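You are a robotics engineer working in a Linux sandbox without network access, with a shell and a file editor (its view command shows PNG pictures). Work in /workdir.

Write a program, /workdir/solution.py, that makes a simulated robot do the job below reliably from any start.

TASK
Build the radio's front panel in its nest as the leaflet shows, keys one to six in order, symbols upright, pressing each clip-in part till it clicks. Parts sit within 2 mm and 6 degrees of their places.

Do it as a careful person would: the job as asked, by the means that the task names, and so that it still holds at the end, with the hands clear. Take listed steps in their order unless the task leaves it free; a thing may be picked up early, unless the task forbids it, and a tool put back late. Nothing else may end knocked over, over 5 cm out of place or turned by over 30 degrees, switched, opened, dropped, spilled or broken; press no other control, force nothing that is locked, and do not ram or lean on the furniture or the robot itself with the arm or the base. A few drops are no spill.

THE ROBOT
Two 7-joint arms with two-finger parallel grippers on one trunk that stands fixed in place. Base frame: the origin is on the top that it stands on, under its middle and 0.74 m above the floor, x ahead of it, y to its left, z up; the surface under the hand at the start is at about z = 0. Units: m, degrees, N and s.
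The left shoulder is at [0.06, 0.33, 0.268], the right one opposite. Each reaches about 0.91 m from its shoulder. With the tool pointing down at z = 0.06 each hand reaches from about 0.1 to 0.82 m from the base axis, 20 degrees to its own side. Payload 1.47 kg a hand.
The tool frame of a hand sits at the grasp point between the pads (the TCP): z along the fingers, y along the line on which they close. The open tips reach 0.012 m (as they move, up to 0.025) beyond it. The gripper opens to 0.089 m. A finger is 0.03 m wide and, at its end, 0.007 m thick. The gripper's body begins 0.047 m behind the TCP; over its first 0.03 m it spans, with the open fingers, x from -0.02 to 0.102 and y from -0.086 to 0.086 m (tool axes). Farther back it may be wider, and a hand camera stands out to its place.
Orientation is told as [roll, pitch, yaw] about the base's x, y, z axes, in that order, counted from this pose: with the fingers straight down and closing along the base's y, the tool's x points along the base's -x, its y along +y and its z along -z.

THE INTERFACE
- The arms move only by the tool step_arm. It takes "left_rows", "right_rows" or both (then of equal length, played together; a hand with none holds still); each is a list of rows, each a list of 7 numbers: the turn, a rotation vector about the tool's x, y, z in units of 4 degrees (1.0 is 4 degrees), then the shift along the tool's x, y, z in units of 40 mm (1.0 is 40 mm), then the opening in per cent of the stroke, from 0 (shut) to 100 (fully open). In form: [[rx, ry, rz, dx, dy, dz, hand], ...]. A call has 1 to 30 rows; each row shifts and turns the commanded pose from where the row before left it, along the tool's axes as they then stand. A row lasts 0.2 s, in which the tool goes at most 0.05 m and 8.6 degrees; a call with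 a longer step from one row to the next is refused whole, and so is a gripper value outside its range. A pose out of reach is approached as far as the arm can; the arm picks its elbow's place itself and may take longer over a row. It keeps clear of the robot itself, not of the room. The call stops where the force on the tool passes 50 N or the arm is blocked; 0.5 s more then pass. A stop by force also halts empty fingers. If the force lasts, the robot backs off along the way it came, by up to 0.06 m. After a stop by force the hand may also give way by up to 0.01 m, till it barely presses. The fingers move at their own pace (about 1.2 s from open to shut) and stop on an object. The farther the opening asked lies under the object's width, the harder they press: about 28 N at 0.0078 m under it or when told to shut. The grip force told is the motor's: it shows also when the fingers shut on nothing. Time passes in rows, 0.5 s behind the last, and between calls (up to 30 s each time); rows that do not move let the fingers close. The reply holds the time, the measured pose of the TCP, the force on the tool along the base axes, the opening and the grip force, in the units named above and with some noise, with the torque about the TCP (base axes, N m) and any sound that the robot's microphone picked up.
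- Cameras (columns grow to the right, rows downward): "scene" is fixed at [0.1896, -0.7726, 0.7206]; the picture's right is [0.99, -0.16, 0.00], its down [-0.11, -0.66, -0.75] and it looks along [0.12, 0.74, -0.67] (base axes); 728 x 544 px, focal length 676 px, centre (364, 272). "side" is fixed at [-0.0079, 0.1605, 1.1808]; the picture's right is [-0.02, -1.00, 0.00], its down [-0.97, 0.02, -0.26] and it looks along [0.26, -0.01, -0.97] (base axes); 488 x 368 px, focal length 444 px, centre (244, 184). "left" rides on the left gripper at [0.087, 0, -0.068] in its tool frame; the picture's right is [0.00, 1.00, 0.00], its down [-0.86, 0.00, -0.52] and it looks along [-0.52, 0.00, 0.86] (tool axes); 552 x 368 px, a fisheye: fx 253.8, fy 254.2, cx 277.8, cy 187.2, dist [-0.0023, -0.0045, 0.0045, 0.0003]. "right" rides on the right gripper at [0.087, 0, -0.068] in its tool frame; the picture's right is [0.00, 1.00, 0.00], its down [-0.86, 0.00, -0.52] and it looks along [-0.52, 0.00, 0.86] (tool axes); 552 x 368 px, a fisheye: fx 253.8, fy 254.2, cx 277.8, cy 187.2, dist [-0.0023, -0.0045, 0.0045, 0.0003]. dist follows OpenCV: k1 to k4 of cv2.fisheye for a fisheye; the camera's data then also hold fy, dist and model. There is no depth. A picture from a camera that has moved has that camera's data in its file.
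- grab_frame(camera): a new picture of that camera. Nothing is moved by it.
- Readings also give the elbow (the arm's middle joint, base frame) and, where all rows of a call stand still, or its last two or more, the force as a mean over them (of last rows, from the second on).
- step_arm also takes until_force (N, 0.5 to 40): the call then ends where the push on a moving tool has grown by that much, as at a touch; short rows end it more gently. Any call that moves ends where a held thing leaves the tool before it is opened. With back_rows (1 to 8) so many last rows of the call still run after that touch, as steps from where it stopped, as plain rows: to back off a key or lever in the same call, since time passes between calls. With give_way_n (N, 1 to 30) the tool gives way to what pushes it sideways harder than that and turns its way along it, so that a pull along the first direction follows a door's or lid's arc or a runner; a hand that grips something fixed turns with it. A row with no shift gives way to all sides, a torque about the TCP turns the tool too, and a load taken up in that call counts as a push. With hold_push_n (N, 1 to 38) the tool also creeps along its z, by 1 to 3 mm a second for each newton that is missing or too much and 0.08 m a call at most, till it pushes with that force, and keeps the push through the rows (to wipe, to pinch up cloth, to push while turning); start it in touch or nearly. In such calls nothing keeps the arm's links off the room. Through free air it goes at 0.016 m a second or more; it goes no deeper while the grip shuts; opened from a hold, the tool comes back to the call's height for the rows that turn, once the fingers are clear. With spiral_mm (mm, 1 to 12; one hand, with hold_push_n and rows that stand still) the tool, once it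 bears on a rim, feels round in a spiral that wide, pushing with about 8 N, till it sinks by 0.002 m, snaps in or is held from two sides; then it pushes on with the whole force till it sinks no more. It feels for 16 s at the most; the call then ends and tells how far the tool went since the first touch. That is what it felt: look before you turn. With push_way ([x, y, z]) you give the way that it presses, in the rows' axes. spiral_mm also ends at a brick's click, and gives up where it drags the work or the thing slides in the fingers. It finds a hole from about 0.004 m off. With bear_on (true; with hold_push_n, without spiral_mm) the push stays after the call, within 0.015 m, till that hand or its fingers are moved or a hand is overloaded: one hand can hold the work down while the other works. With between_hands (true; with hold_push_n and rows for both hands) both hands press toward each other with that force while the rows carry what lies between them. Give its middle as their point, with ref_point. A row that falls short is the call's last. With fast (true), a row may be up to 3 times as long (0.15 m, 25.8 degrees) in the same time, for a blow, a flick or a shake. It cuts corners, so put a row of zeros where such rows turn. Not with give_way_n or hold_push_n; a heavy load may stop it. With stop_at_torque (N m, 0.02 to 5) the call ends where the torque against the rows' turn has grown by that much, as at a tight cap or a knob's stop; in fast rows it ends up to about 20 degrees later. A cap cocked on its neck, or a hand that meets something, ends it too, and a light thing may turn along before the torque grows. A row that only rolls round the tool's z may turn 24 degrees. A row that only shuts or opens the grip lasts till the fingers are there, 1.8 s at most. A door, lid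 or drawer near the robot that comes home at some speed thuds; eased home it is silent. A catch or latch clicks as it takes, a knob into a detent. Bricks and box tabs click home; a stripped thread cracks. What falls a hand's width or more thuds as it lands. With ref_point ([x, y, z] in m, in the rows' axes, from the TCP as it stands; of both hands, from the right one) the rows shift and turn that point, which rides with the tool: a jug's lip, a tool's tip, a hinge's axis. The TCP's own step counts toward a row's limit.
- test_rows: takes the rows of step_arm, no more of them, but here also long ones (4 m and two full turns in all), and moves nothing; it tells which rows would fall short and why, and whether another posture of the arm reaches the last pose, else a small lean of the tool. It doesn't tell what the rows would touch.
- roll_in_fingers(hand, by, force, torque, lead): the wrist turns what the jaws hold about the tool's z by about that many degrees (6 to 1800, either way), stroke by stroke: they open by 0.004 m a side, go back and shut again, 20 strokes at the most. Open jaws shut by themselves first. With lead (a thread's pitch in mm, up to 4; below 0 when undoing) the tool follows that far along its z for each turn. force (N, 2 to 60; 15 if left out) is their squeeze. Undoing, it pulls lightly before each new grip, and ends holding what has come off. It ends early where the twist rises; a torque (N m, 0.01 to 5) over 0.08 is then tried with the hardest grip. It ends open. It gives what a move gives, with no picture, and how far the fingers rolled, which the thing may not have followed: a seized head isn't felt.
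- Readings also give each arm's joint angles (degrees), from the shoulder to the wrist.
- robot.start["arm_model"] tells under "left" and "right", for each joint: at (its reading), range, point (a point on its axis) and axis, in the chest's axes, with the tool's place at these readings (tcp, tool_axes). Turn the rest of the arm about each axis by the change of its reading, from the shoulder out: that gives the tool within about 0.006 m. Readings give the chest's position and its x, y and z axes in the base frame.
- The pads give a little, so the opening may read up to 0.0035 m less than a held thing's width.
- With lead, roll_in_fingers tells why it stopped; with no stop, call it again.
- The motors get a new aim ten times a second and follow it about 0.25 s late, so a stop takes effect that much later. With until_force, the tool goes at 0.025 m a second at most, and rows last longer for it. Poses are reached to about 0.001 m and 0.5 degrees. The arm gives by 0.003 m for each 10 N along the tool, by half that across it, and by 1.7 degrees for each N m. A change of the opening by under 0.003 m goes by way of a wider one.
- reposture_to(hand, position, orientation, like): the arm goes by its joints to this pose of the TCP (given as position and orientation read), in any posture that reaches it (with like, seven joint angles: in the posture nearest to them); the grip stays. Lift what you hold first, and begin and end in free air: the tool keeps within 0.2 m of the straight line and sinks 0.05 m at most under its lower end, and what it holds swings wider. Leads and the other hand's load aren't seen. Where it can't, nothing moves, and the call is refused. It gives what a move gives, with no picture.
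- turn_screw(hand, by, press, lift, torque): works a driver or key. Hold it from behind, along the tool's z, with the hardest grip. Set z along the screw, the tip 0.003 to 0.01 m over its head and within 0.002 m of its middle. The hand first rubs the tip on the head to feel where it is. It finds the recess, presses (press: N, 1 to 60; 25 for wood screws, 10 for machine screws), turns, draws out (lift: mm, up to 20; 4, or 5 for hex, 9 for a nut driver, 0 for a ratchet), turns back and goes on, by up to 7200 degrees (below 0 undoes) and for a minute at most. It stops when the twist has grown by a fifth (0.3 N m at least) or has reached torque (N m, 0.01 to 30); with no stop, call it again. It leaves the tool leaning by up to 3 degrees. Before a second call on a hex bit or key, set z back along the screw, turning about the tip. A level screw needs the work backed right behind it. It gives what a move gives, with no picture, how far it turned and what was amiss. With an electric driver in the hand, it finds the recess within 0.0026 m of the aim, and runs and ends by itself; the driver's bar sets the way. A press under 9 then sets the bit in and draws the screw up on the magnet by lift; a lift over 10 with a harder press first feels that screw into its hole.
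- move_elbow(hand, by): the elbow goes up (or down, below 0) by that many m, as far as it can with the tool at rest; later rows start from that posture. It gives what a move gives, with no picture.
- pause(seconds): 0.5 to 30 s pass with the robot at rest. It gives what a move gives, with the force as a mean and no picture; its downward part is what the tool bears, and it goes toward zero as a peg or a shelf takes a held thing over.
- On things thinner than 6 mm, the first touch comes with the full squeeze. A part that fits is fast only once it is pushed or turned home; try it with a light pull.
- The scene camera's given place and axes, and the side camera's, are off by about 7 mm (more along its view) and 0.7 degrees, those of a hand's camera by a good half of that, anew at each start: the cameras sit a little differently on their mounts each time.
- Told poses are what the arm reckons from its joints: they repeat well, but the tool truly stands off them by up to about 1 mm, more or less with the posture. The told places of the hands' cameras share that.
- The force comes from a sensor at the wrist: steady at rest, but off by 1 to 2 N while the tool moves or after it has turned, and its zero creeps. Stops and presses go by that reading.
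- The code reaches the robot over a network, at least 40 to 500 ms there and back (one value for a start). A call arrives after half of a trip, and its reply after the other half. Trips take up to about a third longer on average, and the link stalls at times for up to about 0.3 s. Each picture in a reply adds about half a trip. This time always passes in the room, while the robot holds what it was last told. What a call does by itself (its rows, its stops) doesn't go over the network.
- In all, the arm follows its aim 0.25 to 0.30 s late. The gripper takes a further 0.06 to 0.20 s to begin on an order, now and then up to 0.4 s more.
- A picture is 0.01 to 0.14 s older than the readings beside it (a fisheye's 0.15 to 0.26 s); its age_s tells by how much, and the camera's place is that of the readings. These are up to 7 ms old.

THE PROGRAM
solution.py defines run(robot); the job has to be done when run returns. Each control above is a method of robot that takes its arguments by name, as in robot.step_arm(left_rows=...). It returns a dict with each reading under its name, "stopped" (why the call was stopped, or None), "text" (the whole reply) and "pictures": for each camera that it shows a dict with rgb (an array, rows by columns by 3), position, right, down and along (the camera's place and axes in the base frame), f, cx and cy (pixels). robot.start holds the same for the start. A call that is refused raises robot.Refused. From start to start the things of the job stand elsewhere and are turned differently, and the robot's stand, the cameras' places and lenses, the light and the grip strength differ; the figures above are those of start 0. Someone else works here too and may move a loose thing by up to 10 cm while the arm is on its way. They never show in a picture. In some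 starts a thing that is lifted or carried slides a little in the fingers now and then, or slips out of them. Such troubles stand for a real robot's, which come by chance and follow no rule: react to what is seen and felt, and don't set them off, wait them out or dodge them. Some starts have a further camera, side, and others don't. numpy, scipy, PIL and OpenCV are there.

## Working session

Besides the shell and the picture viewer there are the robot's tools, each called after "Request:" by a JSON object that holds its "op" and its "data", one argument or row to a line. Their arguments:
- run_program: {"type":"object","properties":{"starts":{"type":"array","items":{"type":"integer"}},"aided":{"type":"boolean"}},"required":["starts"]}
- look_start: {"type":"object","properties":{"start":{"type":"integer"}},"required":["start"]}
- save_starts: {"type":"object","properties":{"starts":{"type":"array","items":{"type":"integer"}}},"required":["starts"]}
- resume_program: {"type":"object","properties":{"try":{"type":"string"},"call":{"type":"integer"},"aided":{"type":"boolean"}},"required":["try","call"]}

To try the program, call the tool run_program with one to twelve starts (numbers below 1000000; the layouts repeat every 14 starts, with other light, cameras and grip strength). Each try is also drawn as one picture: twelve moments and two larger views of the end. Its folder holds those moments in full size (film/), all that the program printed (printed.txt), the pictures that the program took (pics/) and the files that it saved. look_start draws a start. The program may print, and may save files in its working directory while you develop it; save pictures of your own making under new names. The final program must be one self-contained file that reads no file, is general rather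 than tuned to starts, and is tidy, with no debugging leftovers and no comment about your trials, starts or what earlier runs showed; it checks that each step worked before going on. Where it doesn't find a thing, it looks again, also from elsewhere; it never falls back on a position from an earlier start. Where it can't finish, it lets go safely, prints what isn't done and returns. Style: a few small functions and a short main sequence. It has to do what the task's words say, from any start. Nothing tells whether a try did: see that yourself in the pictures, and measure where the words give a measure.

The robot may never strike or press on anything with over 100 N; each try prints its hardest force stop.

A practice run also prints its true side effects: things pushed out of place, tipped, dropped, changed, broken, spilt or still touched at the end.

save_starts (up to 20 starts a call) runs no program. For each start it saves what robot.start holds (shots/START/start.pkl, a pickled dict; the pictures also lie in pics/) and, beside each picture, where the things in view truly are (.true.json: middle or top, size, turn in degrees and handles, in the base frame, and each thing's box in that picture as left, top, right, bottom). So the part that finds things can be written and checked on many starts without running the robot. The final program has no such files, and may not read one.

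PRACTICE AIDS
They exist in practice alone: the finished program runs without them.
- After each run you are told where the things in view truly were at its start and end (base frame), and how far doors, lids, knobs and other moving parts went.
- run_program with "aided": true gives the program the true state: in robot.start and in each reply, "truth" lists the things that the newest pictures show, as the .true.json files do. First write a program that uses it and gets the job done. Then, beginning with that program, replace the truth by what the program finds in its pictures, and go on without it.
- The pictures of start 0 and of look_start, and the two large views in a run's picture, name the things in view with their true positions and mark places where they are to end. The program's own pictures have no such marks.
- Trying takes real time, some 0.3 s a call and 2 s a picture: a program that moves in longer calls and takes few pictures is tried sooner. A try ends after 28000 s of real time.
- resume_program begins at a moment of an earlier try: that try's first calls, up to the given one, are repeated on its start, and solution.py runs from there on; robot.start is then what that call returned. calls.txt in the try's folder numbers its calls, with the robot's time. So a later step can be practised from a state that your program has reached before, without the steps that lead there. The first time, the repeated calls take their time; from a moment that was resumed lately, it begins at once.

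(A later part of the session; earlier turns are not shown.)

View /workdir/v/a.png

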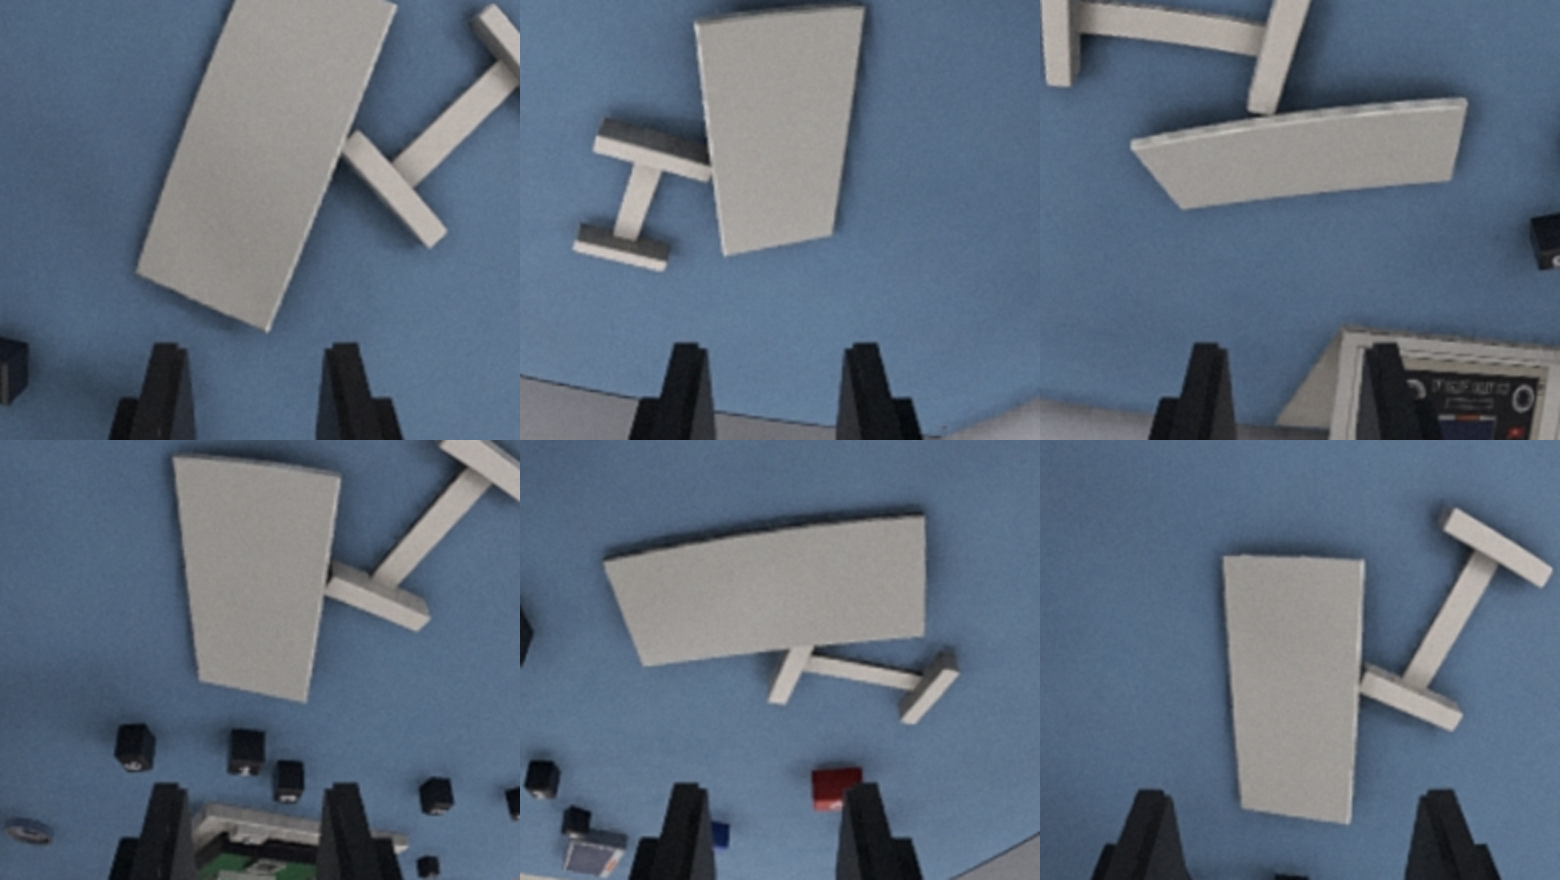

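```bash
cd /workdir && awk '/== key 2/{f=1} /== key 3/{f=0} f' runs/025_start182/notes.txt | grep -v "examine\|variant\|paus\|symbol\| guess" | grep -v "^      \..*g[0-9.]*/0\.[0-9]  *$" | sed 's/^      \. //; s/stopped in row \([0-9]*\) ([a-z]* hand): the force on the tool changed by as much as was asked; the commanded pose now[ l]*/UF\1 /; s/  */ /g' | cut -c1-200
```

```text
262s #127 == key 2 
271s #131 close <433.9 44.3 0.0 | 0.0 0.0 -74.2> 0.840 0.732 0.915 0.704 TRUE [434. 45. 10.] -74.0 0
276s #135 hover <434.3 44.4 9.5 | 0.0 0.0 -74.0> 0.930 right <6.0 0.0 34.0 | 0.0 0.0 0.0> 0.715 True TRUE [434. 45. 10.] -74.0 0
#138 281.8 step r [436.1 38.5 33.6] [0.1, 0.1, -74.2] F[-0.5, -0.2, 0.0] g14.0/22.1 
#139 283.7 step r [435.6 38.9 105.9] [0.1, 0.1, -74.3] F[-0.4, -0.1, -0.4] g14.0/22.1 
287s #141 TROUBLE it is not in the fingers TRUE [402. 219. 10.] 114.0 180
287s #141 == key 2 
307s #153 nest search <239.3 136.8 29.8 | -97.0 -5.0 -88.9> 0.157 TRUE [402. 219. 10.] 114.0 180
314s #156 close <403.0 216.7 0.0 | 0.0 0.0 24.4> 0.866 0.930 0.198 0.291 TRUE [402. 219. 10.] 114.0 180
337s #168 study <401.8 218.9 9.8 | 178.7 -1.0 -66.7> 0.708 0.889 0 0 TRUE [402. 219. 10.] 114.0 180
348s #172 hover <401.6 218.6 9.8 | 178.7 -1.0 -64.6> 0.803 right <0.0 -0.0 -8.0 | -180.0 0.0 -180.0> 0.037 False TRUE [402. 219. 10.] 114.0 180
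#175 353.5 step r [402.2 218.8 27.3] [1.5, 1.0, 115.4] F[0.3, 0.1, -0.1] g14.0/21.0 
357s #177 TROUBLE it is not in the fingers TRUE [401. 219. 10.] 116.0 180
357s #177 == key 2 
375s #189 nest search <239.0 115.0 29.6 | 97.9 -1.9 86.9> 0.156 TRUE [401. 219. 10.] 116.0 180
384s #192 close <400.3 218.7 0.0 | 0.0 0.0 115.9> 0.894 0.859 0.207 0.236 TRUE [401. 219. 10.] 116.0 180
404s #204 study <400.8 218.7 9.9 | 179.4 -0.6 -65.9> 0.714 0.845 0 0 TRUE [401. 219. 10.] 116.0 180
417s #208 hover <400.9 219.2 9.9 | 179.4 -0.6 -63.8> 0.831 right <-0.0 -0.0 -8.0 | 180.0 0.0 0.0> 0.000 False TRUE [401. 219. 10.] 116.0 180
#211 422.6 step r [400.9 219. 26.9] [-0.7, -0.7, -63.8] F[0.1, 0.2, 0.2] g14.0/23.7 
#212 424.5 step r [401.4 219. 98.5] [-0.7, -0.8, -63.8] F[0.1, -0.2, -0.3] g14.0/23.8 
424s #212 room -0.005 <6.0 0.0 34.0 | 0.0 0.0 0.0>
#213 426.8 repo r [324.2 306. 107.1] [-8.2, 27.2, -53.3] F[0.5, -0.2, -0.2] g14.0/24.2 
#214 428.3 repo r [248.8 393.5 97.6] [-0.2, 55.0, -45.3] F[0.8, 0.1, -0.1] g14.0/24.5 
#215 429.9 step r [249. 393.6 51.9] [-0.1, 55.0, -45.2] F[0.7, 0.0, 0.2] g14.0/24.0 
#216 433.6 step r [248.7 394.4 27.1] [-0.1, 54.9, -45.2] F[0.0, -0.1, 0.4] g14.0/24.4 UF15 
437s #218 put down [0.24 0.4 0.02] 124.946 TRUE [252. 393. 8.] -153.0 90
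450s #223 TROUBLE it lies awkwardly TRUE [252. 393. 8.] -153.0 90
450s #223 == key 2 
457s #226 close <251.0 392.7 0.0 | 0.0 0.0 -151.5> 0.891 0.761 0.264 0.353 TRUE [252. 393. 8.] -153.0 90
477s #238 study <252.2 392.2 7.8 | -166.3 -87.8 105.1> 0.688 0.866 0.854 0.728 TRUE [252. 393. 8.] -153.0 90
488s #242 hover <252.6 391.4 7.8 | -166.3 -87.8 103.9> 0.847 left <23.2 -0.0 16.6 | 0.0 60.0 0.0> -25.866 False TRUE [252. 393. 8.] -153.0 90
#245 494.1 step l [248.5 398.7 30.4] [-0.8, -32.2, -62.0] F[0.1, -0.1, -0.2] g14.0/24.5 
#246 496.2 step l [235.2 425.7 103. ] [-0.8, -32.2, -62.0] F[0.2, -0.1, 0.1] g14.0/23.7 
496s #246 room -0.013 <0.0 0.0 34.0 | 0.0 0.0 90.0>
496s #246 REFUSED reposture_to it found no way there; nothing moved left [ 70.22 -38.64 32.23 161.77 -22.02 64.61 139.61] [-38.8, -34.8, -20.8, 171.0, 19.1, 59.4, 50.9] [30.9, 5.6, -0.8, 85.2, 0.1, 89
#247 498.6 repo l [194.4 357.4 112.1] [-15.5, -15.3, -89.8] F[0.0, -0.8, -0.1] g14.0/24.4 
#248 501.8 repo l [ 73.1 152.4 99. ] [0.0, 45.2, 179.9] F[0.1, -1.2, -0.3] g14.0/24.9 
#249 503.3 step l [ 72.9 152. 52.7] [0.0, 45.2, 180.0] F[-0.5, -1.5, -0.2] g14.0/24.4 
#250 506.9 step l [ 73.4 152.3 28.5] [0.0, 45.1, -180.0] F[-0.4, 0.0, 0.7] g14.0/24.1 UF14 
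510s #252 put down [0.09 0.15 0.02] 14.929 TRUE [ 92. 153. 10.] -173.0 0
515s #256 TROUBLE it lies awkwardly TRUE [ 92. 153. 10.] -173.0 0
515s #256 == key 2 
521s #259 close <91.8 152.8 0.0 | 0.0 0.0 -172.5> 0.822 0.933 0.939 0.745 TRUE [ 92. 153. 10.] -173.0 0
543s #271 study <91.5 152.9 10.4 | 0.2 -0.8 -171.6> 0.508 0.789 0.951 0.745 TRUE [ 92. 153. 10.] -173.0 0
564s #278 hover <92.1 152.7 10.4 | 0.2 -0.8 -173.3> 0.958 right <2.6 0.0 37.0 | 0.0 15.0 180.0> 7.895 True TRUE [ 92. 153. 10.] -173.0 0
#281 569.3 step r [ 90. 152.6 37.7] [-0.1, 15.8, 6.8] F[0.3, -0.2, 0.4] g14.0/22.2 
#282 571.3 step r [103.2 153.6 109.1] [-0.1, 15.8, 6.8] F[0.1, 0.3, -0.1] g14.0/22.3 
#283 577.9 repo r [241.5 199.9 108.6] [-0.1, 15.1, 90.2] F[-0.1, 0.3, -0.5] g14.0/22.8 
#284 580.1 step r [241.3 199.3 70.2] [-0.1, 15.2, 90.2] F[0.1, -0.1, 0.2] g14.0/22.3 
#285 581.0 step r [241.2 199.8 65.9] [-0.1, 15.1, 90.2] F[-0.4, 0.0, 0.5] g14.0/22.6 
#286 584.2 step r [241.6 200.6 59. ] [-0.1, 15.2, 90.2] F[-0.2, -0.9, 1.0] g14.0/22.3 UF12 
584s #286 down [0.14 0.64 1.81] TRUE [241. 203. 31.] -90.0 1
#287 586.4 step r [241.3 199.8 57.7] [-0.1, 15.2, 90.2] F[0.1, 0.4, 0.6] g14.0/22.3 UF7 snap
586s #287 more <0.3 0.2 -0.5 | 0.0 0.2 -0.1> 15 snapsnapsnap
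589s #289 done TRUE [241. 203. 30.] -90.0 0
```

```bash
cd /workdir && awk '/== display/{f=1} /== key 1/{f=0} f' runs/025_start186/notes.txt | grep -v "examine\|variant\|paus\|symbol\| guess" | grep -v "^      \..*g[0-9.]*/0\.[0-9]  *$" | sed 's/^      \. //; s/stopped in row \([0-9]*\) ([a-z]* hand): the force on the tool changed by as much as was asked; the commanded pose now[ l]*/UF\1 /; s/  */ /g' | cut -c1-180
```

```text
154s #72 == display 
#73 161.6 repo r [ 157.9 -109.3 71. ] [0.2, 16.2, 19.9] F[-0.2, 0.2, 0.2] g0.0/20.6 
163s #75 close <67.5 -88.3 0.0 | 0.0 0.0 -126.6> 0.600 0.480 1 0 TRUE [ 78. -73. 7.] -127.0 0
#76 171.5 repo r [143.5 -72.3 71.2] [-0.1, 16.2, 0.2] F[-0.2, 0.2, -0.1] g0.0/21.2 
173s #78 close <78.0 -73.7 0.0 | 0.0 0.0 -126.5> 0.894 0.599 1 0 TRUE [ 78. -73. 7.] -127.0 0
#79 178.1 repo r [ 390.2 -330. 250.4] [0.1, 0.0, -48.3] F[-0.3, -0.1, -0.2] g0.0/21.3 
#80 181.0 repo r [ 59.4 -829.6 250.5] [-0.1, 0.0, -150.0] F[0.0, 0.1, 0.1] g0.0/21.1 
191s #85 hover <78.0 -73.1 7.0 | 0.0 0.0 -126.8> 0.765 left <34.3 0.0 33.3 | 0.0 30.0 0.0> 44.429 False TRUE [ 78. -73. 7.] -127.0 0
#88 197.6 step l [ 57.1 -100.9 33.3] [-0.2, 30.0, -126.9] F[0.0, 0.1, 0.4] g44.1/22.7 
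#89 199.9 step l [ 42. -120.3 100.9] [-0.2, 30.1, -126.9] F[-0.1, 0.1, 0.0] g34.3/0.1 stopped in row 6 (left hand): the held thing left the tool; the commanded pose is now the meas
202s #90 TROUBLE it is not in the fingers TRUE [ 77. -76. 7.] -127.0 0
202s #90 == display 
#91 205.0 repo r [-373.3 -579.8 250.3] [-0.2, 0.1, 150.0] F[0.2, -0.2, -0.3] g0.0/21.4 
229s #103 nest search <306.9 166.8 31.9 | -178.7 -0.5 -90.1> 0.059 TRUE [ 77. -76. 7.] -127.0 0
253s #109 close <77.6 -76.1 0.0 | 0.0 0.0 -127.0> 0.892 0.580 1 0 TRUE [ 77. -76. 7.] -127.0 0
280s #121 study <77.4 -76.0 7.4 | 1.0 -0.0 -126.9> 0.587 0.657 0 0 TRUE [ 77. -76. 7.] -127.0 0
289s #125 hover <77.5 -76.1 7.4 | 1.0 -0.0 -126.9> 0.805 left <30.0 0.0 32.0 | 0.0 -15.0 180.0> 33.716 False TRUE [ 77. -76. 7.] -127.0 0
#128 295.9 step l [ 59.3 -100.2 31.7] [0.2, -15.0, 53.0] F[0.0, 0.0, 0.4] g44.1/22.7 
#129 298.1 step l [ 51.5 -109.3 104.4] [0.2, -14.9, 53.0] F[-0.1, 0.0, -0.7] g44.1/23.1 
#130 300.1 repo l [ 51.3 -108.9 144.6] [0.2, -14.9, 53.0] F[0.0, 0.2, -0.2] g44.1/22.8 
#131 302.9 repo l [123.5 116.1 103.5] [0.0, -15.1, 180.0] F[0.2, 0.0, -0.2] g44.1/22.4 
#132 304.6 step l [123.8 115.7 57.2] [0.0, -15.1, 179.9] F[0.0, -0.2, -0.3] g44.1/22.8 
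#133 308.6 step l [123.7 116. 31.9] [0.0, -15.4, 179.9] F[-0.5, -0.2, 1.0] g44.1/22.8 UF14 
312s #135 put down [0.09 0.12 0.01] 0.197 TRUE [ 93. 116. 7.] 0.0 0
316s #138 TROUBLE it lies awkwardly TRUE [ 93. 116. 7.] 0.0 0
316s #138 == display 
#139 329.0 repo r [ 225. -615.5 250.1] [-0.3, 0.0, -119.5] F[0.2, -0.2, -0.1] g0.0/21.0 
#140 331.9 repo r [ 344.6 -164.4 249.9] [-0.1, -0.4, -29.4] F[0.1, 0.0, -0.4] g0.0/21.2 
#141 335.8 repo r [ -81.9 -202.7 71.6] [-0.2, 16.1, 100.0] F[-0.5, 0.2, -0.2] g0.0/20.9 
337s #143 close <-79.2 -246.0 14.0 | 180.0 0.0 90.1> 0.813 0.446 1 0 TRUE [ 93. 116. 7.] 0.0 0
#144 346.2 repo r [ -81. -233.2 112.5] [0.2, -27.9, -79.9] F[0.2, 0.0, -0.2] g0.0/20.5 
#147 351.2 repo r [ -91.4 -245.7 111.9] [-0.2, -28.1, 0.4] F[-0.4, 0.0, -0.2] g0.0/20.7 
#150 356.3 repo r [ -88. -261.6 156.4] [0.0, -16.1, 60.1] F[-0.5, 0.3, -0.4] g0.0/21.1 
#153 364.3 repo r [-101.6 -254.2 155.8] [0.1, -0.1, -160.3] F[0.1, -0.2, -0.3] g0.0/21.5 
366s #155 study <-94.4 -228.4 27.3 | -89.6 11.5 -102.3> 0.560 0.113 0 0 TRUE [ 93. 116. 7.] 0.0 0
383s #158 close <93.0 116.5 0.0 | 0.0 0.0 -0.3> 0.793 0.634 1 0 TRUE [ 93. 116. 7.] 0.0 0
417s #172 study <93.4 116.6 7.3 | 1.5 -0.1 -0.2> 0.483 0.672 0 0 TRUE [ 93. 116. 7.] 0.0 0
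426s #176 hover <93.1 117.0 7.3 | 1.5 -0.1 -0.4> 0.688 left <-0.0 0.0 32.0 | 0.0 -15.0 180.0> 11.385 True TRUE [ 93. 116. 7.] 0.0 0
#179 432.8 step l [ 92.8 116.7 31.8] [0.0, -14.9, 179.8] F[0.0, 0.1, 0.6] g44.1/23.0 
#180 435.4 step l [105.5 116.9 103.6] [-0.1, -14.9, 179.9] F[0.0, 0.1, -0.1] g33.9/0.1 stopped in row 6 (left hand): the held thing left the tool; the commanded pose is now the mea
437s #181 TROUBLE it is not in the fingers TRUE [ 95. 117. 7.] 0.0 0
437s #181 == display 
460s #193 nest search <307.1 173.7 31.6 | -179.4 0.0 -90.3> 0.038 TRUE [ 95. 117. 7.] 0.0 0
475s #196 close <-77.1 227.8 14.0 | 180.0 0.0 90.1> 0.812 0.411 1 0 TRUE [ 95. 117. 7.] 0.0 0
498s #208 study <-92.9 234.8 22.0 | -165.4 -14.8 123.0> 0.573 0.102 0 0 TRUE [ 95. 117. 7.] 0.0 0
515s #211 close <94.5 117.8 0.0 | 0.0 0.0 -0.1> 0.785 0.646 1 0 TRUE [ 95. 117. 7.] 0.0 0
548s #225 study <94.5 118.1 7.0 | 1.7 0.0 0.0> 0.481 0.686 0 0 TRUE [ 95. 117. 7.] 0.0 0
557s #229 hover <94.9 117.8 7.0 | 1.7 0.0 -0.2> 0.679 left <-0.0 0.0 32.0 | 0.0 -15.0 180.0> 11.252 True TRUE [ 95. 117. 7.] 0.0 0
#232 564.5 step l [ 94.8 117.4 30.8] [-0.1, -15.1, -180.0] F[-0.1, 0.3, -0.1] g44.1/23.4 
#233 566.7 step l [107.5 118. 103.5] [-0.1, -15.1, -180.0] F[0.0, 0.2, -1.0] g44.1/22.7 
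#234 569.8 repo l [302.3 171.3 103.5] [-0.1, -15.1, 90.3] F[-0.3, 0.0, -0.6] g44.1/23.1 
#235 572.4 step l [302.8 170.7 66.2] [-0.2, -15.1, 90.3] F[0.1, 0.2, -0.6] g44.1/23.2 
#236 573.5 step l [302.9 170.5 62. ] [-0.2, -15.1, 90.3] F[0.1, 0.2, -0.4] g44.1/23.4 
#237 576.7 step l [302.7 170.3 55.4] [0.0, -15.2, 90.3] F[0.2, 0.2, 0.4] g44.1/23.3 UF11 snap
577s #237 down [ 0.21 -0.29 -0.49] TRUE [303. 170. 31.] -90.0 0
580s #239 done TRUE [303. 170. 31.] -90.0 0
```

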